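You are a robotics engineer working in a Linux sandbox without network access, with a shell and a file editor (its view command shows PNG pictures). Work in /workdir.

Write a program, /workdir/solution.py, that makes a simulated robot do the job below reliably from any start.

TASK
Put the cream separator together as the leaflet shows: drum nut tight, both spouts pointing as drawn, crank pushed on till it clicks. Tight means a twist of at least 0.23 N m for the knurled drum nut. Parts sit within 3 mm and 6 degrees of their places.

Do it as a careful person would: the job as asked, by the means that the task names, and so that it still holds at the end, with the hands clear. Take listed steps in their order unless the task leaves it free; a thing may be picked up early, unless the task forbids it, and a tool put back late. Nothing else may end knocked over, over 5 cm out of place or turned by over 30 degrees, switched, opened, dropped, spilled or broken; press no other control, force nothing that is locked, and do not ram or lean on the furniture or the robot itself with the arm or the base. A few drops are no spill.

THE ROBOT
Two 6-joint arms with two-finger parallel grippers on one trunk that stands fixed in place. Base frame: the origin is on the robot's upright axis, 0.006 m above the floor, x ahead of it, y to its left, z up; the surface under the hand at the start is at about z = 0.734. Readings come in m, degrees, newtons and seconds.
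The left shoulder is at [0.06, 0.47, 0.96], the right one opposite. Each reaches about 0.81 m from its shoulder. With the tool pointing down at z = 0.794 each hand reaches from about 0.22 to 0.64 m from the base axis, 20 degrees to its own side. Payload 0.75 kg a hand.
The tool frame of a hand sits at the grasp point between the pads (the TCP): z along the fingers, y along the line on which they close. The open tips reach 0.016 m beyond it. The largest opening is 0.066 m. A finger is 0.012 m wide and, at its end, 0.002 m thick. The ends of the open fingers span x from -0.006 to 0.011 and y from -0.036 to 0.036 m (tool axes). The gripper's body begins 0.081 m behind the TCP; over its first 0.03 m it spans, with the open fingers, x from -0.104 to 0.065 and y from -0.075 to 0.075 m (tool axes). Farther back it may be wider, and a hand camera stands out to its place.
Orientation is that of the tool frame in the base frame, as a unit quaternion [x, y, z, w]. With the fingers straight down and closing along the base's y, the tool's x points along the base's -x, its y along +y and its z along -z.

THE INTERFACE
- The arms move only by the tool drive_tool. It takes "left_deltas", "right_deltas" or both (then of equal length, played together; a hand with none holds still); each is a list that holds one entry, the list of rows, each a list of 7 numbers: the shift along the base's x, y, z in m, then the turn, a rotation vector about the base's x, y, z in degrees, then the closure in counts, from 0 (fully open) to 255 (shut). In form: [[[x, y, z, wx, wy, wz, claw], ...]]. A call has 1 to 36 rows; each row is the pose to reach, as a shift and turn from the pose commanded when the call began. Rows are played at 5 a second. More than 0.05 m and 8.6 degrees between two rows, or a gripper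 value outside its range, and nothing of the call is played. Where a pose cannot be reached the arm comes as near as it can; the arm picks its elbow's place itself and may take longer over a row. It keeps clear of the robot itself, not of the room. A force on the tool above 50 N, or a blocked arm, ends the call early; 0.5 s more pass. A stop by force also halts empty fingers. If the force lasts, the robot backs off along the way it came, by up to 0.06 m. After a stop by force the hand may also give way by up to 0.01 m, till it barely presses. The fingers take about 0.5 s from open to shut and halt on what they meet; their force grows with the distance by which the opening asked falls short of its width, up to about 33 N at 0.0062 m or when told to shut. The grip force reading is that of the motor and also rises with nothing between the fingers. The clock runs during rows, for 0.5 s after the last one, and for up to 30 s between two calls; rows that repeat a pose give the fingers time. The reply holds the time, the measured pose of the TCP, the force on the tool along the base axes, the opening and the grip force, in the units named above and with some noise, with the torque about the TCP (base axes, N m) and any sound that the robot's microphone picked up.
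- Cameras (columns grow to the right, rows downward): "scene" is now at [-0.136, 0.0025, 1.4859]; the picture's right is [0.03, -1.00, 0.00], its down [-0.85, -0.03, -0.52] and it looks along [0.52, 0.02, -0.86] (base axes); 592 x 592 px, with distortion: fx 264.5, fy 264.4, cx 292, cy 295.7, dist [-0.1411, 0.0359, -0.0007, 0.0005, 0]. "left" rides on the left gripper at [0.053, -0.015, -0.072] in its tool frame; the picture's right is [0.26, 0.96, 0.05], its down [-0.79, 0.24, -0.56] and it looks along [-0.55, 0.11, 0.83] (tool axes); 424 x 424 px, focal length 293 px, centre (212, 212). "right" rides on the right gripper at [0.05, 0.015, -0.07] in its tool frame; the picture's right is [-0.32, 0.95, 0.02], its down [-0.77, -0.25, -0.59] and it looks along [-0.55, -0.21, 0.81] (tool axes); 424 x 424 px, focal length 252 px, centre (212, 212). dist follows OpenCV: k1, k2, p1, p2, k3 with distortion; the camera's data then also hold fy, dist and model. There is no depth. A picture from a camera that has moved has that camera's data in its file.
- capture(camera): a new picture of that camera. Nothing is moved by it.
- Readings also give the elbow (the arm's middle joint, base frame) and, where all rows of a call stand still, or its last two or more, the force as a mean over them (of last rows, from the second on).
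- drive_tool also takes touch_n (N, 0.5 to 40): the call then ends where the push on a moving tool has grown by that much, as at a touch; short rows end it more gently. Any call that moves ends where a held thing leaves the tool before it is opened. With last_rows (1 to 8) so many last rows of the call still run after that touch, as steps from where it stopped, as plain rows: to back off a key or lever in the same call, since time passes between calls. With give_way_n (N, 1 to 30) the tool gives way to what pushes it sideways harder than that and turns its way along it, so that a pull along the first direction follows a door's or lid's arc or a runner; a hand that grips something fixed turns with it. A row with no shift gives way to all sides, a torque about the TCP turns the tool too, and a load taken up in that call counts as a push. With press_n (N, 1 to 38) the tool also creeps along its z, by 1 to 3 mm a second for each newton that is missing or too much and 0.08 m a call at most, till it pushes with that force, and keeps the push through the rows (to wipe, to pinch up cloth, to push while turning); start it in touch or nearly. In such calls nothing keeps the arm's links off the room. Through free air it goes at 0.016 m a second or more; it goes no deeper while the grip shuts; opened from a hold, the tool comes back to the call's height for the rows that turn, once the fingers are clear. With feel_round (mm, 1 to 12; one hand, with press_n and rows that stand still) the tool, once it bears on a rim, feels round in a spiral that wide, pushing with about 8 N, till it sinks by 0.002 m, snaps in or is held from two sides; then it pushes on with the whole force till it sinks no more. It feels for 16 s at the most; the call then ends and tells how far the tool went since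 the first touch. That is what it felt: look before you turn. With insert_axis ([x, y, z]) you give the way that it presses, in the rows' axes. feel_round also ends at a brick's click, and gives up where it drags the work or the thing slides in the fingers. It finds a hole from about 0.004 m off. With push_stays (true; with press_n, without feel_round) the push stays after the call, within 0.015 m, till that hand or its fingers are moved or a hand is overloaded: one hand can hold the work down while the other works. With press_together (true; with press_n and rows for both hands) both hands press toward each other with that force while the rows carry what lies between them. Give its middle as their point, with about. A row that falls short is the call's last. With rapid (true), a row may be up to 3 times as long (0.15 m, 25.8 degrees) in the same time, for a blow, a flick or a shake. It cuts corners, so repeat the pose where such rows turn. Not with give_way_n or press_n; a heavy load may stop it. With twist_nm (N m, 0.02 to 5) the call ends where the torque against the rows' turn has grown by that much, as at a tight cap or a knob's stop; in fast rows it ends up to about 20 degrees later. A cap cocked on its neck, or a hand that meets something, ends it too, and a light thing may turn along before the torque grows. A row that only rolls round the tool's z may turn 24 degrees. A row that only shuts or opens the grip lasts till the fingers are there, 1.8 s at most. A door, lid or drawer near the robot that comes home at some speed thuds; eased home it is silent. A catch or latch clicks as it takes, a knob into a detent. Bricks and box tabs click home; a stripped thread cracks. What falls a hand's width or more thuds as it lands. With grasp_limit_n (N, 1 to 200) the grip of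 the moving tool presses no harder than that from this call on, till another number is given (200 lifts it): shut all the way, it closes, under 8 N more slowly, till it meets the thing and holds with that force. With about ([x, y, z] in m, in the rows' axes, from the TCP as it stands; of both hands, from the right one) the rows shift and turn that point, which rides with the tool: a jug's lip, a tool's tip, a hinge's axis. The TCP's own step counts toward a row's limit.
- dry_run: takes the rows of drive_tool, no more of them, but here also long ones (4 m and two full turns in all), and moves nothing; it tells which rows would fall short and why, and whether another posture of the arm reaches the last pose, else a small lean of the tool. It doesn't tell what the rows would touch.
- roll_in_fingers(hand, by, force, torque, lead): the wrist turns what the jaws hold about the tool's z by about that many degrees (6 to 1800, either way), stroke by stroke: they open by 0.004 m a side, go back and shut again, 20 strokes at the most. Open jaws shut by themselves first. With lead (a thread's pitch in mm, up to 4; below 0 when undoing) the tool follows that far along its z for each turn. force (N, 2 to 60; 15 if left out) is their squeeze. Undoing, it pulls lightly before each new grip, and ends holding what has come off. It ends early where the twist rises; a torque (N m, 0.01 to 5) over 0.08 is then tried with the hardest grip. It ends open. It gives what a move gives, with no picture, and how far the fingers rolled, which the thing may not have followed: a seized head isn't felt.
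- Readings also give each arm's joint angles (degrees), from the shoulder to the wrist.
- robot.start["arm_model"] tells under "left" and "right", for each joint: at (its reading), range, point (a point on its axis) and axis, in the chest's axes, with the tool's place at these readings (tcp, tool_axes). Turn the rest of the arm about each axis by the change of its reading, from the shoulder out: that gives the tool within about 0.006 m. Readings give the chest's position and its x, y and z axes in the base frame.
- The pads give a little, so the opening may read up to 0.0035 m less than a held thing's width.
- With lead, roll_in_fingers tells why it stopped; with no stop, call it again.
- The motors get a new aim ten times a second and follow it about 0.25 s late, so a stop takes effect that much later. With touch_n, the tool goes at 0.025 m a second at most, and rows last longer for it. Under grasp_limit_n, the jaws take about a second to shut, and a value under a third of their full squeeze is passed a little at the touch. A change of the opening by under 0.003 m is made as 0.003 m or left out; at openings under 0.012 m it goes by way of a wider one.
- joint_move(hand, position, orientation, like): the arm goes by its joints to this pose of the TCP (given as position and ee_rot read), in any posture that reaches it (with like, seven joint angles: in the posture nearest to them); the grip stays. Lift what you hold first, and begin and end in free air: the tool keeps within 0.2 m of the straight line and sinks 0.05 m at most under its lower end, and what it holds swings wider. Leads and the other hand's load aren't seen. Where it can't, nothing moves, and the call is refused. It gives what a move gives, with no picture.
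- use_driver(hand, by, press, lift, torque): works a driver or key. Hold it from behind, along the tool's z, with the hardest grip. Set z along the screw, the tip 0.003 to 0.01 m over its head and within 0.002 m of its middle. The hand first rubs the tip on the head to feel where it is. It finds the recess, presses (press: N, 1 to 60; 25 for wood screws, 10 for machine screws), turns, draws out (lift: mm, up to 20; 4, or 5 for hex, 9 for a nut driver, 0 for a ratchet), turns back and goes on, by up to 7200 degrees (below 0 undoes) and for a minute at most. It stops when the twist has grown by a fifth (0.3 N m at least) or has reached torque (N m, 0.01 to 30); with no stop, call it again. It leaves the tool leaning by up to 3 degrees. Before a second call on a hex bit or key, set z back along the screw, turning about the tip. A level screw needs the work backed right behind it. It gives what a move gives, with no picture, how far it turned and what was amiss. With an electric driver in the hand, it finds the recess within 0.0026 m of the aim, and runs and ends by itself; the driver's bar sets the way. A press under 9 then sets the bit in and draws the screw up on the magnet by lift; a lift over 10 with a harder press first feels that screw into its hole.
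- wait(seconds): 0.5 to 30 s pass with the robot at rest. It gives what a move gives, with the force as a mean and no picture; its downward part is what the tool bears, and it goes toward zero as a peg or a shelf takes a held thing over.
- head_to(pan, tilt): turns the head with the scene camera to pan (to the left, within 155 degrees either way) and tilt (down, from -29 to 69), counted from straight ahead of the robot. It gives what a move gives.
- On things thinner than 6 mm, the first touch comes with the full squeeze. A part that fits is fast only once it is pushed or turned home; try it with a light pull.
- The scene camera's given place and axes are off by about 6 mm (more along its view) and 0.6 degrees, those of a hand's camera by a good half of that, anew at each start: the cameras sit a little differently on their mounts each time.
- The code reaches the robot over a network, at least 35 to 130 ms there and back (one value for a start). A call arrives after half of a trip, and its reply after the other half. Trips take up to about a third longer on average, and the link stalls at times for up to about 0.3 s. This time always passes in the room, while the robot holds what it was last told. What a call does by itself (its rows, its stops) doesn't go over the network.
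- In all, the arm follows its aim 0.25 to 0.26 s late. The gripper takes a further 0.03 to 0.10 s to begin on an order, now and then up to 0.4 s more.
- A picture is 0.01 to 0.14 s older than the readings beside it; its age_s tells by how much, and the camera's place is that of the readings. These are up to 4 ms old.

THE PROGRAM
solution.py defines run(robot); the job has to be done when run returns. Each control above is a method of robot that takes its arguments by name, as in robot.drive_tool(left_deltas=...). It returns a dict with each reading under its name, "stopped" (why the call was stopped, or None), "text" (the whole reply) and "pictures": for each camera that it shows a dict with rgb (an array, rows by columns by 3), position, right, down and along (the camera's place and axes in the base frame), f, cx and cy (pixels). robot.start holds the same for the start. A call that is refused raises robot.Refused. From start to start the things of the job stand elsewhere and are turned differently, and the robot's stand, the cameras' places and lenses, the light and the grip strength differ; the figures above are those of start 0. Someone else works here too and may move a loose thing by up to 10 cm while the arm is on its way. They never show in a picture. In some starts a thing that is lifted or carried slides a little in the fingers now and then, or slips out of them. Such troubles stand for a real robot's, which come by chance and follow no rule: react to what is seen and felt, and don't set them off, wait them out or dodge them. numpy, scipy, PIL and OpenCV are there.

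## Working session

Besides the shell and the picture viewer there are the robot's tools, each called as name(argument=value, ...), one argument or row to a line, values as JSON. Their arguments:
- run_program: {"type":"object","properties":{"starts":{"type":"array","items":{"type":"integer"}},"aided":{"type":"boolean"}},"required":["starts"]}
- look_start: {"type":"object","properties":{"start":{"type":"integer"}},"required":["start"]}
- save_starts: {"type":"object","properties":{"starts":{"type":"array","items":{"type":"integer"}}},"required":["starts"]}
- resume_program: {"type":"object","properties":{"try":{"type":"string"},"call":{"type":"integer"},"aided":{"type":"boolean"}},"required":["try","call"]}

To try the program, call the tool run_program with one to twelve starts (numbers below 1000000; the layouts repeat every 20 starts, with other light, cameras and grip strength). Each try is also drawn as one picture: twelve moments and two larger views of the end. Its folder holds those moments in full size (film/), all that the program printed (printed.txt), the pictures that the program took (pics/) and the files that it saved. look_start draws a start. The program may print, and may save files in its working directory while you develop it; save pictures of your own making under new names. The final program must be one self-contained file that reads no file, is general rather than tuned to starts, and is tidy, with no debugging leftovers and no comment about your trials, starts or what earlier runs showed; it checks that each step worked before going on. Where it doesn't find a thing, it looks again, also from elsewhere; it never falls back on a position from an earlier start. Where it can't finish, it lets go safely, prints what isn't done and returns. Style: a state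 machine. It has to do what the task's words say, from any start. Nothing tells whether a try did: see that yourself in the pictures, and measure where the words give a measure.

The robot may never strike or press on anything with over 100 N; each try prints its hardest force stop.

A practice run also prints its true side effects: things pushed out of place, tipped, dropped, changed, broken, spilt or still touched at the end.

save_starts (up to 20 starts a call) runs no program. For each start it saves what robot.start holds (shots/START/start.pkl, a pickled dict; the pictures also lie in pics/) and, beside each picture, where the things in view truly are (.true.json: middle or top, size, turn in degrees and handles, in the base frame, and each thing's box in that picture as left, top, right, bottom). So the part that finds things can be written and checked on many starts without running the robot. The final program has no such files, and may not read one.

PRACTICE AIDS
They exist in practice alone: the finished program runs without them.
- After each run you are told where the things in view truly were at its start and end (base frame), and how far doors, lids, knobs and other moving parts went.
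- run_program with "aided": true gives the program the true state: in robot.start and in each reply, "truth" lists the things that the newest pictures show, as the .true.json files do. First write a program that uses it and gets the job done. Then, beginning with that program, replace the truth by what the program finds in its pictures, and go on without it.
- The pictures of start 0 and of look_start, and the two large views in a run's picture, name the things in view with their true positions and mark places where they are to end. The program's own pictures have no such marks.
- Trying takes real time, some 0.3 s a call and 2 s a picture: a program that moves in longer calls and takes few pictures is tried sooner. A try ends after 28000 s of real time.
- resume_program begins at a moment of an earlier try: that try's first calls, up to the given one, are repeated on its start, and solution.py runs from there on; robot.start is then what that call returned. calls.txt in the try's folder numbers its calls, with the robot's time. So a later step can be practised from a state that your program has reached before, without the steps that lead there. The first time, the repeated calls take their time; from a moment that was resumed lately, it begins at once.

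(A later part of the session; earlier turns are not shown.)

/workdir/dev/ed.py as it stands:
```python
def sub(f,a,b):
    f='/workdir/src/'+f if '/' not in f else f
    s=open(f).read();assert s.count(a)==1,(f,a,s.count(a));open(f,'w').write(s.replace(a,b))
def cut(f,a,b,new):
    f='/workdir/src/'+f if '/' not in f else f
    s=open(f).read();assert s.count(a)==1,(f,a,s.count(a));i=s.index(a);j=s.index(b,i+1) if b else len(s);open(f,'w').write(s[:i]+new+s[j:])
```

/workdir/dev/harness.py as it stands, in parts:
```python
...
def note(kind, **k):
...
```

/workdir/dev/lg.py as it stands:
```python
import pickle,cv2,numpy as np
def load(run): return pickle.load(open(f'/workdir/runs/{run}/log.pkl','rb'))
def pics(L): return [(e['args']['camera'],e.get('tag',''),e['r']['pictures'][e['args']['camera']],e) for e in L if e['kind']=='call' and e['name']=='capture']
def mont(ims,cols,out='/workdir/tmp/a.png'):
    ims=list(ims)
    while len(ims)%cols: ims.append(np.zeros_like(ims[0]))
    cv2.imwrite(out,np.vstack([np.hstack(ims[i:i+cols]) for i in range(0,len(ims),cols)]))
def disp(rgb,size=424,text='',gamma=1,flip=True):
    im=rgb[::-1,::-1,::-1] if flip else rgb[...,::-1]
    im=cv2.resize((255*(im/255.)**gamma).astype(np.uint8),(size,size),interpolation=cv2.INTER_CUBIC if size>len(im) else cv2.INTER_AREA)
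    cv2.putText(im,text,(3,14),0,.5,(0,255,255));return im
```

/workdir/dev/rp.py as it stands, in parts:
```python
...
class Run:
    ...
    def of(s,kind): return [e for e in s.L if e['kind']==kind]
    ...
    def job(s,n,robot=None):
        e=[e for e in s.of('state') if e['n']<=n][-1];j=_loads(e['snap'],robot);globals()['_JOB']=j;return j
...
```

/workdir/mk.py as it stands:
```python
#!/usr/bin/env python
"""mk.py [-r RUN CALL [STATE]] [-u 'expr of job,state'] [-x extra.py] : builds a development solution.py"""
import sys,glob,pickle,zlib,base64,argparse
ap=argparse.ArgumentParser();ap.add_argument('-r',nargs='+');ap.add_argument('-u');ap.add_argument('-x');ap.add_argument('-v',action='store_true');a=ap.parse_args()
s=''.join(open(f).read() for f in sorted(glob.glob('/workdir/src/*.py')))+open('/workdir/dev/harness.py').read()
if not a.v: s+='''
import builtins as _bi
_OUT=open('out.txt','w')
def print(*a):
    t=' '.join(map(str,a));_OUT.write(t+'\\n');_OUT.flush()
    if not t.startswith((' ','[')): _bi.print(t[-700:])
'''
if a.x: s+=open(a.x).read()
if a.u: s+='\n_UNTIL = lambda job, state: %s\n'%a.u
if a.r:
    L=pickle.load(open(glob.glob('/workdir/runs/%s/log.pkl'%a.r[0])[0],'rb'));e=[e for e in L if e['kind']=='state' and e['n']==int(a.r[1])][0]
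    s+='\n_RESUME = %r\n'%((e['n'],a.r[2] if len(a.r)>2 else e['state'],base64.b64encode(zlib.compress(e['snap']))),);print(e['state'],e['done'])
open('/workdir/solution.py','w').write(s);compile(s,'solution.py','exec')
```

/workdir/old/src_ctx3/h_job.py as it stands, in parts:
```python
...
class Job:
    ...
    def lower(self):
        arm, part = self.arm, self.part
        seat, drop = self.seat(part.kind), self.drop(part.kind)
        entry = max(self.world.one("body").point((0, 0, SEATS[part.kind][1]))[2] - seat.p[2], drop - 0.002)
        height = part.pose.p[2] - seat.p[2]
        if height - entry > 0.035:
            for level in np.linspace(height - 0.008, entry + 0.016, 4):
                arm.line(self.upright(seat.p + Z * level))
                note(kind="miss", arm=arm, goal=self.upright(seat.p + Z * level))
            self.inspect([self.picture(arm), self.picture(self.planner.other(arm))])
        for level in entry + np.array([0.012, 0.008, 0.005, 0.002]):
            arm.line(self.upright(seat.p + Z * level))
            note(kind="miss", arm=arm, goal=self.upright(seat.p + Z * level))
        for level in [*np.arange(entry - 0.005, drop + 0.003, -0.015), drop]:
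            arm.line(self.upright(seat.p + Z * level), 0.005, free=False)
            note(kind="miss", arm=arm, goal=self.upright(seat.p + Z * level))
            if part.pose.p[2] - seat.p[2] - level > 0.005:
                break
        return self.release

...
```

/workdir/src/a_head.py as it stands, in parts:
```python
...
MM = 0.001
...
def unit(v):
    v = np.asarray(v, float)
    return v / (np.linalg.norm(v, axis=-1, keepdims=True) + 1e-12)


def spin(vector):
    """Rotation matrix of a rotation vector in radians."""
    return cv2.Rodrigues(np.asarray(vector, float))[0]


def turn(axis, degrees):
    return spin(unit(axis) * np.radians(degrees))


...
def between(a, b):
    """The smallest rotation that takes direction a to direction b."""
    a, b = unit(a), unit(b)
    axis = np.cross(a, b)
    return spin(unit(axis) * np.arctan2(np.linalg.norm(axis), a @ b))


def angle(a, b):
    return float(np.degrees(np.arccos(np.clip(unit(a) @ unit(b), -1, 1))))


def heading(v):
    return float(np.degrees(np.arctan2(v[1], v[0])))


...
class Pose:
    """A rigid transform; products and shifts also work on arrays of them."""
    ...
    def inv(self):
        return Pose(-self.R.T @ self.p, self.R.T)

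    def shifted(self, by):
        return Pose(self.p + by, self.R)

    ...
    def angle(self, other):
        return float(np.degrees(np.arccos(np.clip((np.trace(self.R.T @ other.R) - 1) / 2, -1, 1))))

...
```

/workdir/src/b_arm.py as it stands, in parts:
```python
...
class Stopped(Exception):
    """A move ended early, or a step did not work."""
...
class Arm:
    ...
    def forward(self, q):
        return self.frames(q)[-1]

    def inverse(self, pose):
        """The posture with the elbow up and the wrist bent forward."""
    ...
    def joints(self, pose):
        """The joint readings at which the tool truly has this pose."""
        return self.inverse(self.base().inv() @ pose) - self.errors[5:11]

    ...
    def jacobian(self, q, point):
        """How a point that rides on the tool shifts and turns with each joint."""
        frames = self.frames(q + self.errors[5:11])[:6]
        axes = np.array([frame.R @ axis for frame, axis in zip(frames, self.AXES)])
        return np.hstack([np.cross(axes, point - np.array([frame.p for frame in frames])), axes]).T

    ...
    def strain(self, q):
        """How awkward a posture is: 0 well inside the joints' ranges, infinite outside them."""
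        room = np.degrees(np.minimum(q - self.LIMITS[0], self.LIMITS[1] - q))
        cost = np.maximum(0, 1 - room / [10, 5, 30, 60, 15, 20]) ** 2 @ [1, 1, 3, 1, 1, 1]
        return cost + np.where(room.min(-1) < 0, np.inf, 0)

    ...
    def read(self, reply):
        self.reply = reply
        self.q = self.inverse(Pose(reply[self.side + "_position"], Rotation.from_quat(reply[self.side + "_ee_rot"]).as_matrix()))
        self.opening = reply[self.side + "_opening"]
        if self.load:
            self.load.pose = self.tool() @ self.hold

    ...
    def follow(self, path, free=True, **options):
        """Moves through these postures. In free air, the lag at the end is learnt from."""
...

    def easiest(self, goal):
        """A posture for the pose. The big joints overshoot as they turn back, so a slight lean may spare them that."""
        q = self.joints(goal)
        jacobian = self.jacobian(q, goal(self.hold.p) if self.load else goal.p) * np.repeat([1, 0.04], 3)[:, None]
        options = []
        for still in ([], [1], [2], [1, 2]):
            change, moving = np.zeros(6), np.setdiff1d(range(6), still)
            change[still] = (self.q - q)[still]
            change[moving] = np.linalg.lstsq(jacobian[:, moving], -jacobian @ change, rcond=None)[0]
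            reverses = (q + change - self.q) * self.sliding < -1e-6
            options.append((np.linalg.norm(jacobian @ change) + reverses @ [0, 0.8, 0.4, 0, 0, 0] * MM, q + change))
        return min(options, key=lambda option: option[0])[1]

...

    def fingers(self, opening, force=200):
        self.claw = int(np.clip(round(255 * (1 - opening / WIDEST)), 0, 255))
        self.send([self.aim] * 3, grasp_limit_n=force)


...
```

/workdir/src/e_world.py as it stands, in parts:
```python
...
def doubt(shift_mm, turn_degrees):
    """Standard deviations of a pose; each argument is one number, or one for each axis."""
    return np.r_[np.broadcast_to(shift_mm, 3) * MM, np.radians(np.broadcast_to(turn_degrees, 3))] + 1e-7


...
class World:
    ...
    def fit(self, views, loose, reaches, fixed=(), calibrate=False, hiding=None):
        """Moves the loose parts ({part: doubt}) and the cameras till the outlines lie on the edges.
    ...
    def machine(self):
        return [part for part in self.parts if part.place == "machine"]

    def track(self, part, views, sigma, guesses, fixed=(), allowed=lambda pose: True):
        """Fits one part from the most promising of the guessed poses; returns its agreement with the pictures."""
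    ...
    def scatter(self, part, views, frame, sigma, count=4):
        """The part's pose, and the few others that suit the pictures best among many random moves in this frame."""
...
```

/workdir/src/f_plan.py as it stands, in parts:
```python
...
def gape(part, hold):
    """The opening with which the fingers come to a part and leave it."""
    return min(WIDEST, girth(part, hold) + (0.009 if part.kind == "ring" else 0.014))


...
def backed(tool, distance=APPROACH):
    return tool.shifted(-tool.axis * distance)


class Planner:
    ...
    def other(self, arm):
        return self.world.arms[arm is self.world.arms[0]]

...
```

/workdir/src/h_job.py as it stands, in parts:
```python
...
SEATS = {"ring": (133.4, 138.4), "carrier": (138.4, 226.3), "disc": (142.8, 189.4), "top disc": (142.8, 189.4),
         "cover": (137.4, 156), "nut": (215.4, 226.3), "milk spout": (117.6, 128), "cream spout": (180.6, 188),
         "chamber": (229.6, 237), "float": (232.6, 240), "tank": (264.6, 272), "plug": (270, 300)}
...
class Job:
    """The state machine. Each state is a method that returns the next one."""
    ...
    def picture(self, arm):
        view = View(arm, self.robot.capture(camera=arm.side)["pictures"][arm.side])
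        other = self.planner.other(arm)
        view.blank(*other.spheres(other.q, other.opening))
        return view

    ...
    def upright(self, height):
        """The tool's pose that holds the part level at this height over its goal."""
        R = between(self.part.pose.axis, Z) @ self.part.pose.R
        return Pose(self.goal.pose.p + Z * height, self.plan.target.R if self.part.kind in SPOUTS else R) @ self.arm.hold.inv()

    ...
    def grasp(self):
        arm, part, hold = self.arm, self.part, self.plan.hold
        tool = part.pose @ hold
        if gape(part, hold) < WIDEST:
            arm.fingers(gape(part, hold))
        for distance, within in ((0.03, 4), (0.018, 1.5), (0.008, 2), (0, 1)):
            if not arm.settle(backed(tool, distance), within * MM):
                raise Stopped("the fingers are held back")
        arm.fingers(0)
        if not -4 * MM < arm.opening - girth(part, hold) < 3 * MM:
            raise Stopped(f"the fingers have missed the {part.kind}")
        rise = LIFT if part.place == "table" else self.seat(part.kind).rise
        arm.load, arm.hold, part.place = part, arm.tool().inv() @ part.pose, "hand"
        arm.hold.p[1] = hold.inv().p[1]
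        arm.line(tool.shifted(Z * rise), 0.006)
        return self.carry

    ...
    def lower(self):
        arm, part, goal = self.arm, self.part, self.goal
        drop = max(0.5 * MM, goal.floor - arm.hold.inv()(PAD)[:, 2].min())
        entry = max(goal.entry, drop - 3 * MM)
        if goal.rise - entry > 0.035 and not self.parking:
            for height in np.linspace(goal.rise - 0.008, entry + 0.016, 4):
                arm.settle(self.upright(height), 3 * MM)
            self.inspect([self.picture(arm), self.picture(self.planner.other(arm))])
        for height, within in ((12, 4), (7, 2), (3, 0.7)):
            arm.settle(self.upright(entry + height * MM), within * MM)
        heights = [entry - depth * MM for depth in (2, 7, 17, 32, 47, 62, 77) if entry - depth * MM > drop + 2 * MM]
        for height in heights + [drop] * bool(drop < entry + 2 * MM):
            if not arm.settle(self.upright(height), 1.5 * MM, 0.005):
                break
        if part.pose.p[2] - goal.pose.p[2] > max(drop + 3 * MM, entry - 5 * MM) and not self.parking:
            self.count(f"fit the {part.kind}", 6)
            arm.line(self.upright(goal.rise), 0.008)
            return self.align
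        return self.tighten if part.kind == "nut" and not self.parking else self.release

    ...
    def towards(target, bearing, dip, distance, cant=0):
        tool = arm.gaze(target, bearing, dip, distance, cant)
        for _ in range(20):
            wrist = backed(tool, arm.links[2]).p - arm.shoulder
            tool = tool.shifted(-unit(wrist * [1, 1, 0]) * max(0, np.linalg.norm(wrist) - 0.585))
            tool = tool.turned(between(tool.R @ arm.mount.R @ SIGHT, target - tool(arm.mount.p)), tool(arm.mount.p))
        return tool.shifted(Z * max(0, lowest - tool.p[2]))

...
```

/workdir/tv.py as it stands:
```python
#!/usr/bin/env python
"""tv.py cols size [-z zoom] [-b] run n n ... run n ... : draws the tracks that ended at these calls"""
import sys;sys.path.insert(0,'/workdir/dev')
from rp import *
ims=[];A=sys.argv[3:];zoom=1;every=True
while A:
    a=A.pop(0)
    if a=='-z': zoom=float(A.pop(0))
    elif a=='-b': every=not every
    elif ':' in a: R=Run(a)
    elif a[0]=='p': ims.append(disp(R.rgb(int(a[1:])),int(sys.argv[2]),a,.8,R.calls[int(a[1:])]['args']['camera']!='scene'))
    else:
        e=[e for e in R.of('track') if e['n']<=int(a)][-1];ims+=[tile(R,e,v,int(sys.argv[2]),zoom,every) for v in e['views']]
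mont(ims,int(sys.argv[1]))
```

```bash
cd /workdir; head -42 runs/013_start5/printed.txt | cut -c1-170; ./tv.py 3 400 013:5 436 508
```

```text
[421] VERIFY 11 cover  cpu 1
   track cover [422, 423] merit 70 67 69 69 67 42 20 14 moved [ 2.4 -1.  -0. ] [-1.2 -2.3 -0. ] on body [  2.4  -1.4 137.4]
   track cover [422, 423, 425] merit 66 66 65 38 19 12 moved [ 0.6 -0.1  0.3] [-0.5 -0.6  0. ] on body [  0.6  -0.2 137.8]
[425] CHOOSE 12 nut  cpu 2
   plan 0.50 left lean 15 q [-62. -38.  79. -16.  39.  48.] [-43. -47.  53.  -4.  70.  12.]
[425] APPROACH 12 nut  cpu 2
   track nut [427] merit 80 80 80 80 moved [1.  1.  0.4] [-0.  0. -0.] on body 
[427] GRASP 12 nut  cpu 2
   [429] miss [-0.9  0.2 -1.4] 0.5deg open 42.0 F [-12.9   0.2   4. ] T [0.34, 0.18, -0.11]
   [430] miss [-0.5  0.1  0.3] 0.3deg open 42.0 F [-9.5  0.1  4.3] T [0.31, 0.15, -0.09]
   [431] miss [-0.6 -0.3 -0.4] 0.4deg open 42.0 F [-11.2  -0.6   5.1] T [0.33, 0.16, -0.08]
   [432] miss [ 0.5 -0.2 -0.2] 0.2deg open 42.0 F [-11.7  -0.6   4.3] T [0.28, 0.21, -0.05]
[434] CARRY 12 nut  cpu 2
[436] ALIGN 12 nut  cpu 2
   track nut [439, 438] merit 68 57 68 67 68 moved [ 1.5 -1.7  0.2] [-2.2 -3.1  1.2] on body [  0.6   1.7 245.9]
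[439] LOWER 12 nut  cpu 3
   [440] miss [ 0.4 -1.4  0.2] 0.5deg open 29.1 F [-20.6  -0.7  -6.6] T [-0.18, -0.3, -0.02]
   [441] miss [1.  0.8 3.8] 0.2deg open 29.1 F [-1.8  0.5  2.3] T [0.03, 0.12, -0.04]
   [442] miss [ 0.9 -0.1  0.3] 0.5deg open 29.1 F [-3.6  0.1  1.4] T [0.05, -0.08, 0.01]
   [443] miss [-0.3 -0.5 -2.1] 1.5deg open 29.1 F [-20.5  -0.1  -5.8] T [-0.25, -0.18, 0.03]
   [444] miss [-0.1 -0.4 -1.2] 1.5deg open 29.1 F [-15.2  -0.8  -3.7] T [0.04, 0.04, 0.02]
   [445] miss [ 0.6 -0.3 -0.5] 1.3deg open 29.1 F [-21.   -1.9  -6.1] T [-0.13, -0.14, 0.05]
   [446] miss [2.8 0.4 3.7] 0.7deg open 29.1 F [23.2  1.3  3.9] T [0.19, 0.33, 0.01]
   [447] miss [-0.2 -0.2  0.9] 0.1deg open 28.6 F [25.  -0.5  2.9] T [0.24, 0.21, 0.02]
   [448] miss [-0.  -0.1  4.8] 0.8deg open 28.3 F [20.4 -0.2  5.5] T [0.41, 0.24, -0.01]
   [449] miss [-0.2 -0.1  4.9] 1.4deg open 28.3 F [22.3 -0.3  5.6] T [0.44, 0.18, -0.03]
[450] ALIGN 12 nut  cpu 3
   track nut [452, 451] merit 64 65 65 moved [-0.3  0.6 -0.2] [-0.1  0.8 -0. ] on body [ -0.6   1.3 245.1]
[452] LOWER 12 nut  cpu 3
   [453] miss [-0.3  0.3 -0.4] 0.2deg open 28.0 F [-18.7   1.2  -5.3] T [0.0, 0.08, -0.04]
   [454] miss [ 1.5 -0.1 -0.5] 0.4deg open 28.0 F [-20.3  -1.   -5. ] T [0.08, 0.0, 0.01]
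   [455] miss [ 1.5 -0.4  2.5] 0.8deg open 28.0 F [-21.1   1.1  -7.2] T [-0.21, -0.22, 0.01]
   [456] miss [ 1.5 -0.4  2.5] 0.8deg open 28.0 F [-21.6   0.3  -6. ] T [-0.24, -0.23, 0.02]
   [457] miss [ 0.5 -0.3 -0.7] 1.1deg open 27.7 F [-1.7 -1.8  4.2] T [0.4, -0.14, 0.02]
   [458] miss [ 0.5 -0.2  4.2] 0.8deg open 27.7 F [11.8 -0.8 15.3] T [0.45, 0.34, 0.01]
   [459] miss [ 0.5 -0.2  4.1] 0.2deg open 27.7 F [10.7 -1.1 17.4] T [0.4, 0.37, 0.03]
[460] ALIGN 12 nut  cpu 3
   track nut [462, 461] merit 68 66 67 66 67 67 moved [-0.1  1.3  1. ] [-1.7 -3.5  1. ] on body [ -0.3   1.9 234.3]
[462] LOWER 12 nut  cpu 3
   [463] miss [ 0.3  1.  -3. ] 0.4deg open 27.7 F [-23.3  -1.4  -6.9] T [-0.15, -0.27, 0.03]
   [464] miss [ 0.9  0.3 -0.5] 1.0deg open 27.7 F [-13.2  -0.9  -3.9] T [-0.08, -0.14, 0.0]
   [465] miss [2.1 0.2 2.7] 1.0deg open 27.7 F [26.7  0.8  4.7] T [0.29, 0.19, -0.04]
```

View /workdir/tmp/a.png

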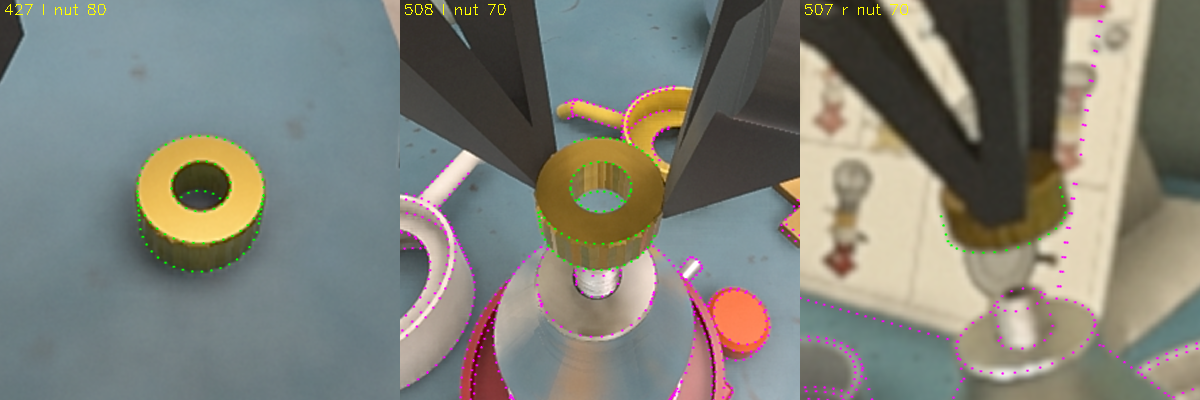

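```bash
cd /workdir/dev; cat > t11.py <<'EOF'
from rp import *
def trace(name,n0,n1,k):
    R=Run(name);J=R.job(n0);a=J.arms[k];cmd=a.forward(a.aim);q0=a.q;out=[]
    n0=[e for e in R.of('state') if e['n']<=n0][-1]['n']
    for n in range(n0+1,n1+1):
        c=R.calls.get(n)
        if not c or c['name']!='drive_tool' or a.side+'_deltas' not in c['args']: continue
        rows=c['args'][a.side+'_deltas'][0];r=rows[-1];aim0=a.inverse(cmd);cmd=Pose(cmd.p+r[:3],spin(np.radians(r[3:6]))@cmd.R);a.load=None;a.read(c['r']);aim=a.inverse(cmd)
        F=np.r_[c['r'].get(a.side+'_mean force',c['r'][a.side+'_force']),c['r'][a.side+'_ft_torque']];tau=a.jacobian(a.q,a.forward(a.q).p).T@F
        out.append((n,len(rows),np.degrees(aim-aim0),np.degrees(a.q-q0),np.degrees(a.q-aim),tau,a.q));q0=a.q
    return out
if __name__=='__main__':
    f=lambda v:' '.join('%6.2f'%x for x in v)
    for n,m,da,dq,lag,tau,q in trace(sys.argv[1],int(sys.argv[2]),int(sys.argv[3]),int(sys.argv[4])):
        print(n,'%2d'%m,*['|'+f([da[j],dq[j],lag[j],tau[j]]) for j in(1,2,4)])
EOF
python t11.py 013:5 436 495 0; python - <<'EOF'
from rp import *
print(Run('013:5').calls[447]['r']['text'])
EOF
```

```text
440  2 |  3.20   3.27   0.46   2.85 | -4.70  -4.82   0.86   5.81 |  4.53   4.54  -0.05   3.96
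441  2 |  0.52   0.13   0.07  -1.21 | -0.01   0.02   0.90  -0.32 |  0.09  -0.20  -0.33   0.38
442  2 |  0.31   0.47   0.22  -0.87 |  0.00  -0.20   0.69   0.20 |  0.22   0.27  -0.28   0.63
443  2 |  0.45   0.62   0.40   2.67 | -0.20   0.01   0.90   5.66 |  0.17   0.40  -0.05   3.94
444  2 |  0.03   0.06   0.43   1.91 | -0.35  -0.28   0.98   4.27 |  0.14   0.22   0.02   3.19
445  2 |  0.06   0.02   0.39   2.92 | -0.17  -0.13   1.01   5.94 | -0.00  -0.08  -0.06   4.16
446  2 | -3.63  -1.25   2.76  -1.51 |  3.75   2.57  -0.17  -5.62 | -3.85  -3.32   0.48  -4.35
447  2 | -0.07  -0.27   2.57  -1.04 |  0.74   0.93   0.02  -5.76 |  0.32  -0.08   0.08  -4.70
448  3 |  0.08  -0.47   2.02  -2.42 |  1.17   1.10  -0.05  -5.64 | -1.64  -1.24   0.48  -3.76
449  2 | -0.46  -0.54   1.94  -2.48 |  0.90   1.01   0.06  -6.15 | -0.86  -1.05   0.29  -4.16
450  4 |  0.78   0.13   1.30   3.46 | -5.26  -4.29   1.03   4.48 |  4.99   4.63  -0.08   2.34
453  2 |  1.91   0.88   0.26   2.56 | -0.55  -0.49   1.09   5.42 |  0.20   0.24  -0.04   3.94
454  2 |  0.48   0.79   0.56   2.46 |  0.01  -0.44   0.64   5.66 | -0.58  -0.04   0.50   4.24
455  2 |  0.39   0.34   0.50   3.34 | -0.44  -0.44   0.64   6.18 |  0.84   0.46   0.11   4.12
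456  2 |  0.24   0.00   0.26   2.63 | -0.44   0.00   1.08   5.83 |  0.32   0.00  -0.20   4.13
457  3 | -0.04   0.03   0.33  -2.18 |  2.42   1.49   0.14  -0.88 | -1.65  -1.17   0.28   0.37
458  2 |  0.03  -0.32  -0.02  -7.86 |  0.85   0.62  -0.09  -6.97 | -0.89  -0.66   0.50  -2.32
459  2 | -0.03  -0.55  -0.53  -9.05 |  0.78   1.05   0.18  -7.52 | -0.77  -1.11   0.16  -2.22
460  4 | -0.09   0.88   0.44   2.34 | -5.33  -3.58   1.93   4.23 |  4.85   3.81  -0.87   2.74
463  2 |  4.52   3.89  -0.19   3.07 | -7.45  -7.40   1.99   5.98 |  6.51   6.40  -0.98   4.50
464  2 |  0.22   1.04   0.63   1.78 |  0.01  -1.46   0.52   3.37 |  0.03   1.19   0.18   2.57
465  2 | -3.69  -1.71   2.61  -1.83 |  3.38   3.40   0.54  -6.00 | -3.29  -3.51  -0.04  -5.09
466  2 | -0.01   0.02   2.63  -1.15 |  0.45   0.31   0.41  -5.65 |  0.57   0.32  -0.30  -5.42
467  2 |  0.00  -0.06   2.57   0.37 |  0.08   0.11   0.44  -2.84 | -0.36  -0.00   0.06  -3.23
468  2 | -0.01  -0.14   2.45  -1.96 |  0.10   0.44   0.78  -6.11 | -0.17  -0.40  -0.18  -5.07
469  2 | -0.02  -0.01   2.46  -0.29 |  0.92   0.92   0.77  -4.56 | -0.90  -0.69   0.03  -4.38
470  2 | -0.00  -0.21   2.26  -2.90 |  0.92   0.38   0.23  -5.87 | -1.09  -0.40   0.73  -4.11
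471  2 | -0.04  -0.34   1.95  -3.80 |  0.82   0.65   0.06  -5.65 | -0.95  -0.64   1.04  -3.33
472  4 |  1.52   0.74   1.17   3.46 | -5.64  -4.70   1.01   4.61 |  4.23   3.02  -0.17   2.79
476  2 |  5.18   3.97  -0.04   3.59 | -6.54  -5.66   1.88   6.34 |  6.65   6.05  -0.77   4.96
477  2 |  0.01   0.75   0.70   3.46 | -1.04  -2.51   0.41   5.58 |  0.82   1.85   0.27   4.36
478  2 |  1.27   1.14   0.57   2.85 | -0.20   0.01   0.63   5.67 |  0.29   0.24   0.21   4.83
479  2 |  0.05   0.06   0.58   3.84 | -1.14  -1.07   0.70   6.01 |  0.84   0.75   0.11   4.71
480  2 | -4.60  -2.20   2.97  -1.80 |  6.42   5.67  -0.05  -6.14 | -4.77  -4.75   0.14  -5.64
481  2 | -0.53  -0.22   3.28  -0.04 |  0.03   0.40   0.32  -6.79 |  0.48  -0.32  -0.65  -7.44
482  2 | -0.18  -0.44   3.02   0.11 |  0.45   0.82   0.69  -6.07 | -0.87  -0.74  -0.52  -6.63
483  2 | -0.03  -0.65   2.41  -1.02 |  0.96   1.21   0.94  -6.30 | -0.77  -1.06  -0.81  -6.11
484  2 | -0.11  -0.54   1.97  -2.88 |  0.93   0.99   1.01  -7.17 | -0.73  -0.90  -0.98  -5.85
485  4 |  4.64   2.50  -0.17   3.31 | -9.92  -8.84   2.09   5.85 |  7.94   8.18  -0.73   4.81
489  2 |  0.80   0.83  -0.14  -1.97 |  0.00  -0.45   1.64  -1.93 | -1.20  -0.84  -0.36  -0.94
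490  2 | -4.87  -2.00   2.73  -2.18 |  6.83   5.62   0.42  -6.21 | -4.84  -4.14   0.34  -5.55
491  2 | -0.59  -0.94   2.37  -1.35 |  0.57   1.17   1.01  -5.77 | -0.64  -1.14  -0.15  -5.45
492  2 | -0.05   0.05   2.47  -1.85 |  0.87   0.60   0.74  -6.02 | -0.80  -0.65  -0.01  -5.38
493  3 | -0.00  -0.40   2.07  -1.98 |  1.03   1.40   1.11  -6.00 | -0.86  -1.13  -0.28  -5.17
494  3 |  0.14  -0.54   1.39  -4.86 |  1.40   0.99   0.70  -6.49 | -1.29  -0.90   0.11  -3.90
495  3 | -0.53  -0.86   1.06  -1.51 |  1.28   1.58   1.00  -1.05 | -1.15  -1.43  -0.17  -0.37
time_s: 777.4
left_position: [0.4597, 0.0834, 0.9701]
left_ee_rot: [0.444, 0.89, -0.062, 0.081]
left_force: [17.6, -17.7, 2.9]
left_ft_torque: [0.24, 0.21, 0.02]
left_opening: 0.0286
left_grasp_force: 33.4
left_joint angles: [42.5, 34.3, 0.0, 57.3, 4.4, 77.5, -11.1]
left_elbow: [0.2211, 0.322, 1.1742]
right_position: [0.3452, -0.0608, 1.0495]
right_ee_rot: [-0.532, 0.813, 0.14, 0.189]
right_force: [-7.8, -10.2, -3.3]
right_ft_torque: [-0.09, 0.07, 0.06]
right_opening: 0.0661
right_grasp_force: 0.0
right_joint angles: [51.9, 10.2, 0.0, 83.2, 9.2, 60.8, -17.2]
right_elbow: [0.1289, -0.3819, 1.2448]
left joints allow a turn about the tool's z of: [160.0, -180.0]
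chest position: [0.0001, 0.0001, 0.96]
chest axes: [[1.0, 0.0, -0.0001], [0.0, 1.0, 0.0], [0.0001, 0.0, 1.0]]
head pan, tilt: [-0.1, 48.0]
```

```bash
cd /workdir/dev; head -2 ../runs/013_start5/calls.txt; tail -1 ../runs/013_start5/calls.txt; python - <<'EOF'
from ed import *
f='b_arm.py'
cut(f,'''    def easiest(self''','    def fingers','''    def easiest(self, goal, onward):
        """The goal, or a pose that leans slightly from it and so spares the big joints a needless reversal."""
        q = self.joints(goal)
        needless = (self.joints(goal.shifted(onward * MM)) - q) * self.sliding > np.radians(-0.02)
        jacobian = self.jacobian(q, goal(self.hold.p) if self.load else goal.p) * np.repeat([1, 0.04], 3)[:, None]
        options = []
        for still in ([], [1], [2], [1, 2]):
            change, moving = np.zeros(6), np.setdiff1d(range(6), still)
            change[still] = (self.q - q)[still]
            change[moving] = np.linalg.lstsq(jacobian[:, moving], -jacobian @ change, rcond=None)[0]
            reverses = needless & ((q + change - self.q) * self.sliding < -1e-6)
            options.append((np.linalg.norm(jacobian @ change) + reverses @ [0, 0.8, 0.4, 0, 0, 0] * MM, q + change))
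        return self.tool(min(options, key=lambda option: option[0])[1])

    def line(self, goal, pace=0.012, free=True, **options):
        """Moves the tool straight to a pose."""
        tool = self.tool()
        count = int(max(np.linalg.norm(goal.p - tool.p) / pace, goal.angle(tool) / 5)) + 1
        path = np.array([self.joints(tool.towards(goal, (k + 1) / count)) for k in range(count)])
        if ((path < self.LIMITS[0] - self.SPARE) | (path > self.LIMITS[1] + self.SPARE)).any():
            raise Stopped("out of reach")
        self.follow(path, free, **options)

    def settle(self, goal, onward, within, pace=0.012):
        """One step of a straight approach, with corrections. Returns False if something holds the tool back."""
        point, last, lag = self.hold.p if self.load else np.zeros(3), np.zeros(3), self.lag.copy()
        for _ in range(4):
            self.line(self.easiest(goal, onward), pace)
            note(kind="miss", arm=self, goal=goal)
            miss = self.tool()(point) - goal(point)
            ahead = miss @ onward
            goal, miss = goal.shifted(onward * max(ahead, 0)), miss - onward * max(ahead, 0.3 * ahead)
            if np.linalg.norm(miss) < within:
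                break
            if miss @ unit(last) > max(1.5 * MM, 0.7 * np.linalg.norm(last)):
                self.lag = lag
                return False
            last = miss
        return True

''')
f='h_job.py'
sub(f,'arm.settle(backed(tool, distance), within * MM)','arm.settle(backed(tool, distance), tool.axis, within * MM)')
sub(f,'arm.settle(self.upright(height), 3 * MM)','arm.settle(self.upright(height), -Z, 3 * MM)')
sub(f,'''((12, 4), (7, 2), (3, 0.7)):
            arm.settle(self.upright(entry + height * MM), within * MM)''','''((18, 4), (12, 3), (7, 2), (3, 0.7)):
            if part.pose.p[2] - goal.pose.p[2] > entry + (height - 2) * MM or height < 15:
                arm.settle(self.upright(entry + height * MM), -Z, within * MM)''')
sub(f,'arm.settle(self.upright(height), 1.5 * MM, 0.005)','arm.settle(self.upright(height), -Z, 1.5 * MM, 0.005)')
sub(f,'"nut": (215.4, 226.3)','"nut": (222, 226.3)')
EOF
cat > x_nut.py <<'EOF'

def _t(job):
    r=job.arm.reply;t=[t for t in r.get('truth',[]) if 'nut' in t['name'] or 'cover' in t['name']]
    return [(x['name'][-5:],round((x['foot_top_z'][0]-job.world.table)/job.world.scale*1e3,1),x['yaw'],x['tilt']) for x in t]
def tighten(self):
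    arm,part,world=self.arm,self.part,self.world
    axis=self.goal.pose.p;hold=self.plan.hold;other=self.planner.other(arm)
    arm.load=None;part.place='askew'
    base=Pose([*axis[:2],part.pose.p[2]],between(part.pose.axis,Z)@part.pose.R)
    tool=lambda a,h=hold:base@Pose(R=turn(Z,a))@h
    ok=lambda a:arm.strain(arm.joints(tool(a)))<2.5
    lo=hi=0
    while lo>-100 and ok(lo-5):lo-=5
    while hi<100 and ok(hi+5):hi+=5
    print('range',lo,hi)
    def show(tag):
        r=arm.reply;a=heading((base.inv()@arm.tool()@hold.inv()).R[:,0])
        print(' [%d]'%_SPY[0].n,tag,'az %.1f'%a,'off',((arm.tool()@hold.inv()).p-base.p)*1e3,'open %.1f'%(arm.opening*1e3),r[arm.side+'_force'],r[arm.side+'_ft_torque'],'lag5 %.2f'%np.degrees(arm.q[5]-arm.aim[5]));return a
    a=0;h=arm.hold.inv();stops=0
    for k in range(16):
        try: arm.follow([arm.joints(tool(x,h).shifted(-Z*.002)) for x in np.arange(a-7,lo-1,-7.)],False,twist_nm=.4)
        except Stopped as e: stops+=1
        a=show('turned');h=hold
        arm.fingers(gape(part,hold));show('opened')
        views=[self.picture(arm),self.picture(other)];world.fit(views,{},(6,4,3),world.machine());part.pose=base
        world.track(part,views,doubt(3,5),world.scatter(part,views,base,doubt(2,(3,3,0))),world.machine());base=Pose([*axis[:2],part.pose.p[2]],base.R)
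        arm.follow([arm.joints(tool(x)) for x in np.arange(a+8,hi,8.)]+[arm.joints(tool(hi))]);show('back');print(_t(self))
        if stops>=3:break
        arm.settle(tool(hi-3),0*Z,.0015);a=hi-3
        arm.fingers(0);show('shut')
Job.tighten=tighten
EOF
cd ..; ./mk.py -r 013_start5 436 -x dev/x_nut.py
```

```text
1 2.2 s joint_move
2 4.5 s joint_move
513 846.9 s drive_tool
align 12
```

resume_program(
  try="013_start5",
  call=436,
  aided=true,
)

```text
start 5: the program ran to its end; ended at 844 s after 78 calls; force stops 0; side effects: sep nut is still touched; picture: runs/014_start5/film.png
truly, at the start (base frame, m): rubber sealing ring middle [0.453, -0.168, 0.753], turned -100.0 degrees; disc carrier middle [0.322, 0.101, 0.77], turned 7.0 degrees; cone disc middle [0.234, 0.454, 0.77], turned -55.0 degrees; cone disc middle [0.256, 0.375, 0.77], turned 20.0 degrees; cone disc middle [0.278, 0.295, 0.77], turned 130.0 degrees; cone disc middle [0.299, 0.216, 0.77], turned 59.0 degrees; cone disc middle [0.314, 0.476, 0.77], turned 16.0 degrees; cone disc middle [0.335, 0.397, 0.77], turned 66.0 degrees; cone disc middle [0.357, 0.317, 0.77], turned -83.0 degrees; cone disc middle [0.379, 0.238, 0.77], turned -179.0 degrees; brass top disc middle [0.295, 0.572, 0.753], turned 173.0 degrees; drum cover middle [0.366, 0.01, 0.776], turned -97.0 degrees; white milk spout middle [0.622, 0.122, 0.772], turned 31.0 degrees; yellow cream spout middle [0.609, -0.09, 0.765], turned 113.0 degrees; float chamber middle [0.507, 0.403, 0.759], turned -20.0 degrees; red float middle [0.434, -0.026, 0.751], turned 64.0 degrees
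truly, at the end (base frame, m): rubber sealing ring middle [0.458, 0.083, 0.865], turned 9.0 degrees; drum cover middle [0.458, 0.083, 0.904], turned -90.0 degrees; white milk spout middle [0.622, 0.122, 0.772], turned 31.0 degrees; yellow cream spout middle [0.609, -0.09, 0.765], turned 113.0 degrees; float chamber middle [0.507, 0.403, 0.759], turned -20.0 degrees; red float middle [0.434, -0.026, 0.751], turned 64.0 degrees; milk tank middle [0.647, -0.349, 0.782], turned -72.0 degrees; white tap plug middle [0.287, -0.147, 0.795], turned 125.0 degrees; knurled drum nut middle [0.459, 0.082, 0.957], turned -16.0 degrees; crank handle middle [0.454, -0.328, 0.75], turned 156.0 degrees; plug holder middle [0.287, -0.147, 0.756], turned -92.0 degrees; ring rest middle [0.449, -0.168, 0.745], turned -93.0 degrees; drying board middle [0.306, 0.346, 0.761], turned -75.0 degrees
Giving up: too many tries to fit the nut.
wall 97 cpu 3 calls 514
```

```bash
cd /workdir; grep -v "opened\|back az" runs/014_start5/out.txt | sed 's/merit.*on body/ /' | cut -c1-190 | awk 'NR<14 || !/miss/' | head -75
```

```text
[436] ALIGN 12 nut  cpu 0
   track nut [439, 438]   [  0.6   1.7 245.9]
[439] LOWER 12 nut  cpu 1
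   [440] miss [ 0.6 -1.3  0.4] 0.4deg open 29.1 F [-20.9  -1.7  -6.4] T [-0.17, -0.36, 0.03]
   [441] miss [ 1.2 -0.1 -1.3] 0.1deg open 29.1 F [ 5.4 -0.5  4.7] T [0.22, 0.33, 0.0]
   [442] miss [ 0.2 -0.   0.7] 0.2deg open 29.1 F [-5.4 -0.2  1.6] T [0.09, 0.09, -0.04]
   [443] miss [0.7 0.  0.9] 0.1deg open 29.1 F [ 4.  -0.6  5.2] T [0.26, 0.26, 0.03]
   [444] miss [-0.2  0.3 -1.4] 0.4deg open 29.1 F [ 4.  -0.1  4.5] T [0.11, 0.11, -0.03]
   [445] miss [ 0.7 -0.1  2.4] 0.2deg open 29.1 F [1.7 0.3 5.9] T [0.19, 0.23, 0.0]
   [446] miss [1.  0.2 0.8] 0.1deg open 28.3 F [ 7.5 -0.3 11.2] T [0.42, 0.32, -0.04]
   [447] miss [ 1.8 -0.3  4.7] 0.7deg open 28.0 F [11.   0.3 15.7] T [0.35, 0.3, -0.01]
   [448] miss [ 1.7 -0.2  4.7] 0.9deg open 28.0 F [14.6 -0.3 16.6] T [0.22, -0.14, 0.02]
[449] ALIGN 12 nut  cpu 1
   track nut [451, 450]   [ -2.7   3.5 237.2]
[451] LOWER 12 nut  cpu 1
[458] ALIGN 12 nut  cpu 1
   track nut [460, 459]   [  0.3   0.3 237. ]
[460] LOWER 12 nut  cpu 1
[469] ALIGN 12 nut  cpu 1
   track nut [472, 471]   [ -0.1  -0.1 252.4]
[472] LOWER 12 nut  cpu 2
[482] ALIGN 12 nut  cpu 2
   track nut [485, 484]   [  0.6  -0.6 247.7]
[485] LOWER 12 nut  cpu 2
[492] ALIGN 12 nut  cpu 2
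   track nut [495, 494]   [ -0.9  -0.3 248.4]
[495] LOWER 12 nut  cpu 3
[504] ALIGN 12 nut  cpu 3
   track nut [507, 506]   [ -0.   -0.1 247.1]
[507] LOWER 12 nut  cpu 3
Giving up: too many tries to fit the nut.
[514] GIVE_UP 12 nut  cpu 3
wall 97 cpu 3 calls 514
```

```bash
cd /workdir/dev; python - <<'EOF'
from ed import *
f='h_job.py'
sub(f,'''        heights = [entry - depth''','''        if part.kind == "nut" and not self.parking:
            return self.tighten
        heights = [entry - depth''')
sub(f,'''        return self.tighten if part.kind == "nut" and not self.parking else self.release''','''        return self.release''')
sub(f,'"nut": (222, 226.3)','"nut": (215.4, 226.3)')
sub('./x_nut.py','''    arm.load=None;''','''    for d in (0,.003):
        g=self.upright(self.goal.entry-d);arm.line(g,free=False);note(kind='miss',arm=arm,goal=g)
    arm.load=None;''')
EOF
cd ..; ./mk.py -r 013_start5 436 -x dev/x_nut.py
```

```text
align 12
```

resume_program(
  try="013_start5",
  call=436,
  aided=true,
)

```text
start 5: the program ran to its end; ended at 978 s after 104 calls; force stops 0; side effects: the hand isn't clear of sep cover; picture: runs/015_start5/film.png
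truly, at the start (base frame, m): rubber sealing ring middle [0.453, -0.168, 0.753], turned -100.0 degrees; disc carrier middle [0.322, 0.101, 0.77], turned 7.0 degrees; cone disc middle [0.234, 0.454, 0.77], turned -55.0 degrees; cone disc middle [0.256, 0.375, 0.77], turned 20.0 degrees; cone disc middle [0.278, 0.295, 0.77], turned 130.0 degrees; cone disc middle [0.299, 0.216, 0.77], turned 59.0 degrees; cone disc middle [0.314, 0.476, 0.77], turned 16.0 degrees; cone disc middle [0.335, 0.397, 0.77], turned 66.0 degrees; cone disc middle [0.357, 0.317, 0.77], turned -83.0 degrees; cone disc middle [0.379, 0.238, 0.77], turned -179.0 degrees; brass top disc middle [0.295, 0.572, 0.753], turned 173.0 degrees; drum cover middle [0.366, 0.01, 0.776], turned -97.0 degrees; white milk spout middle [0.622, 0.122, 0.772], turned 31.0 degrees; yellow cream spout middle [0.609, -0.09, 0.765], turned 113.0 degrees; float chamber middle [0.507, 0.403, 0.759], turned -20.0 degrees; red float middle [0.434, -0.026, 0.751], turned 64.0 degrees
truly, at the end (base frame, m): rubber sealing ring middle [0.458, 0.083, 0.865], turned 9.0 degrees; drum cover middle [0.458, 0.083, 0.904], turned -90.0 degrees; white milk spout middle [0.622, 0.122, 0.772], turned 31.0 degrees; yellow cream spout middle [0.609, -0.09, 0.765], turned 113.0 degrees; float chamber middle [0.507, 0.403, 0.759], turned -20.0 degrees; red float middle [0.434, -0.026, 0.751], turned 64.0 degrees; milk tank middle [0.647, -0.349, 0.782], turned -72.0 degrees; white tap plug middle [0.287, -0.147, 0.795], turned 125.0 degrees; knurled drum nut middle [0.458, 0.083, 0.946], turned 2.0 degrees; crank handle middle [0.454, -0.328, 0.75], turned 156.0 degrees; plug holder middle [0.287, -0.147, 0.756], turned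 -92.0 degrees; ring rest middle [0.449, -0.168, 0.745], turned -93.0 degrees; drying board middle [0.306, 0.346, 0.761], turned -75.0 degrees
range -85 100
wall 221 cpu 4 calls 540
```

```bash
cd /workdir; grep -v "opened\|back az" runs/015_start5/out.txt | sed 's/merit.*on body/ /; s/np.float64//g' | cut -c1-260 | awk 'NR<12 || !/miss/' | head -75
```

```text
[436] ALIGN 12 nut  cpu 0
   track nut [439, 438]   [  0.6   1.7 246. ]
[439] LOWER 12 nut  cpu 1
   [440] miss [-0.3 -2.   0.3] 0.6deg open 29.1 F [-20.7  -1.8  -6.3] T [-0.17, -0.36, 0.04]
   [441] miss [ 2.4 -0.3  0.2] 0.6deg open 29.1 F [5.4 0.6 5.2] T [0.16, 0.28, 0.01]
   [442] miss [0.9 0.6 1.5] 0.2deg open 29.1 F [-2.8 -0.2  1.9] T [-0.12, -0.25, -0.02]
   [443] miss [-0.2  0.6 -1.4] 0.4deg open 29.1 F [3.8 0.5 5.9] T [0.29, 0.24, -0.01]
[443] TIGHTEN 12 nut  cpu 1
   [444] miss [-0.4 -0.2 -0.6] 0.3deg open 28.8 F [19.6  0.8  0.6] T [0.17, 0.08, -0.03]
   [445] miss [-0.7  0.1  0.8] 0.3deg open 28.8 F [23.6  0.8  3.3] T [0.36, 0.19, -0.04]
range -85 100
 [446] turned az -85.9 off [0.2 0.7 0.1] open 28.8 [-19.6, 17.5, -6.7] [-0.47, -0.43, 0.14] lag5 0.24
   track nut [448, 449]   [  0.2   0.5 222.8]
[('cover', (138.4), -90.0, 0), ('m nut', (224.3), -113.0, 0)]
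 [452] shut az 97.4 off [0.4 0.7 0.4] open 29.1 [1.9, -4.5, 7.8] [-0.03, 0.14, -0.05] lag5 -0.09
 [453] turned az -85.3 off [-0.5 -0.3  0.1] open 29.1 [-12.4, 10.1, -4.1] [-0.18, -0.2, 0.14] lag5 -0.13
   track nut [455, 456]   [  0.1   0.6 222. ]
[('cover', (138.4), -90.0, 0), ('m nut', (223.2), 64.0, 0)]
 [459] shut az 97.5 off [-0.1  0.5 -1.2] open 29.1 [11.0, -12.3, 8.8] [-0.03, 0.14, 0.06] lag5 -0.20
 [460] turned az -85.0 off [-0.1  0.1 -1.8] open 29.1 [-19.0, 15.8, -1.7] [-0.06, -0.37, 0.17] lag5 -0.21
   track nut [462, 463]   [  0.2   0.7 221.3]
[('cover', (138.4), -90.0, 0), ('m nut', (222.1), -118.0, 0)]
 [467] shut az 97.2 off [-0.3  0.1 -0.5] open 29.1 [-18.7, 21.2, -0.7] [-0.46, -0.45, -0.09] lag5 -0.26
 [468] turned az -85.4 off [ 0.1  0.4 -1.2] open 29.1 [-18.7, 14.7, -0.6] [0.07, -0.31, 0.16] lag5 -0.05
   track nut [470, 471]   [  0.    0.6 220.5]
[('cover', (138.4), -90.0, 0), ('m nut', (222.1), 60.0, 0)]
 [474] shut az 97.0 off [ 0.2  0.5 -1.2] open 28.8 [13.4, -15.3, 14.4] [0.14, 0.38, 0.02] lag5 -0.23
 [475] turned az -85.3 off [-0.3 -0.2 -2. ] open 28.8 [-17.9, 12.1, -0.4] [-0.13, -0.4, 0.17] lag5 -0.03
   track nut [477, 478]   [  0.9   0.6 219.7]
[('cover', (138.4), -90.0, 0), ('m nut', (221.0), -124.0, 0)]
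 [481] shut az 96.9 off [0.2 0.4 0.7] open 28.6 [-1.5, 2.1, 2.7] [-0.2, -0.26, 0.04] lag5 -0.13
 [482] turned az -85.4 off [-0.1 -0.2 -0.5] open 28.6 [-20.4, 16.4, 0.9] [-0.37, -0.48, 0.17] lag5 0.20
   track nut [484, 485]   [  0.2   0.7 219. ]
[('cover', (138.4), -90.0, 0), ('m nut', (220.0), 53.0, 0)]
 [488] shut az 97.2 off [-0.2  0.1  0. ] open 28.3 [-18.8, 21.8, -1.4] [-0.55, -0.28, -0.12] lag5 -0.21
 [489] turned az -85.3 off [-0.2  0.  -0.8] open 28.3 [-18.6, 15.0, 0.2] [0.05, -0.25, 0.19] lag5 -0.08
   track nut [491, 492]   [  0.2   0.6 218.3]
[('cover', (138.4), -90.0, 0), ('m nut', (220.0), -131.0, 0)]
 [497] shut az 97.3 off [-0.9  0.  -2.9] open 28.0 [8.2, -9.4, 1.8] [0.09, 0.25, 0.09] lag5 -0.29
 [498] turned az -85.5 off [ 0.5  0.6 -3.5] open 28.0 [-21.9, 17.2, -2.2] [-0.39, -0.62, 0.16] lag5 0.26
   track nut [500, 501]   [  0.1   0.6 217.4]
[('cover', (138.4), -90.0, 0), ('m nut', (218.9), 45.0, 0)]
 [504] shut az 96.9 off [-0.2  0.3  0.3] open 28.0 [-6.4, 7.9, 0.0] [0.26, 0.04, 0.1] lag5 -0.11
 [505] turned az -84.9 off [ 0.1  0.2 -0.2] open 28.0 [-21.3, 16.2, -5.6] [0.25, -0.08, 0.18] lag5 -0.38
   track nut [507, 508]   [  0.1   0.6 216.6]
[('cover', (138.4), -90.0, 0), ('m nut', (217.8), -137.0, 0)]
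 [511] shut az 97.5 off [-0.   0.5  0.7] open 28.0 [5.1, -5.3, 5.8] [0.21, 0.46, 0.12] lag5 -0.09
 [512] turned az -85.5 off [ 0.1 -0.1 -0.1] open 28.0 [-21.9, 18.2, -0.7] [-0.28, -0.65, 0.13] lag5 0.11
   track nut [514, 515]   [  0.1   0.5 215.8]
[('cover', (138.4), -90.0, 0), ('m nut', (216.7), 42.0, 0)]
 [518] shut az 97.0 off [0.  0.7 0.2] open 28.0 [-5.9, 8.9, 0.7] [-0.22, 0.08, -0.08] lag5 -0.00
   [519] >> stopped in row 7 (left hand): the torque grew by the amount asked; the commanded pose is now the measured one
   [519] stop {'text': '', 'stopped': 'stopped in row 7 (left hand): the torque grew by the amount asked; the commanded pose is now the measured one'}
 [519] turned az 54.7 off [ 0.5  0.5 -0.1] open 28.0 [-10.7, 13.7, -8.4] [-0.39, -0.16, -0.58] lag5 0.14
   track nut [521, 522]   [ -0.6   0.2 215.7]
[('cover', (138.4), -90.0, 0), ('m nut', (216.7), 4.0, 0)]
 [527] shut az 97.8 off [ 0.1  0.6 -0.7] open 28.6 [-13.7, 13.6, 0.7] [0.04, -0.27, 0.02] lag5 -1.55
   [528] >> stopped in row 3 (left hand): the torque grew by the amount asked; the commanded pose is now the measured one
   [528] stop {'text': '', 'stopped': 'stopped in row 3 (left hand): the torque grew by the amount asked; the commanded pose is now the measured one'}
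 [528] turned az 88.8 off [ 1.5  1.4 -0.7] open 28.0 [-14.7, 18.5, -6.3] [-0.34, -0.32, -0.48] lag5 -1.81
   track nut [530, 531]   [ -0.8  -0.3 216. ]
[('cover', (138.4), -90.0, 0), ('m nut', (216.7), 3.0, 0)]
 [535] shut az 97.2 off [-0.4  0.1  0.2] open 28.6 [6.8, -7.0, 8.8] [0.17, 0.11, 0.06] lag5 -3.54
   [536] >> stopped in row 3 (left hand): the torque grew by the amount asked; the commanded pose is now the measured one
   [536] stop {'text': '', 'stopped': 'stopped in row 3 (left hand): the torque grew by the amount asked; the commanded pose is now the measured one'}
 [536] turned az 86.6 off [ 0.7  0.7 -0.3] open 28.0 [-14.5, 17.1, -10.1] [-0.23, -0.26, -0.27] lag5 -3.33
   track nut [538, 539]   [ -0.7  -0.2 215.9]
[('cover', (138.4), -90.0, 0), ('m nut', (216.7), 2.0, 0)]
wall 221 cpu 4 calls 540
```

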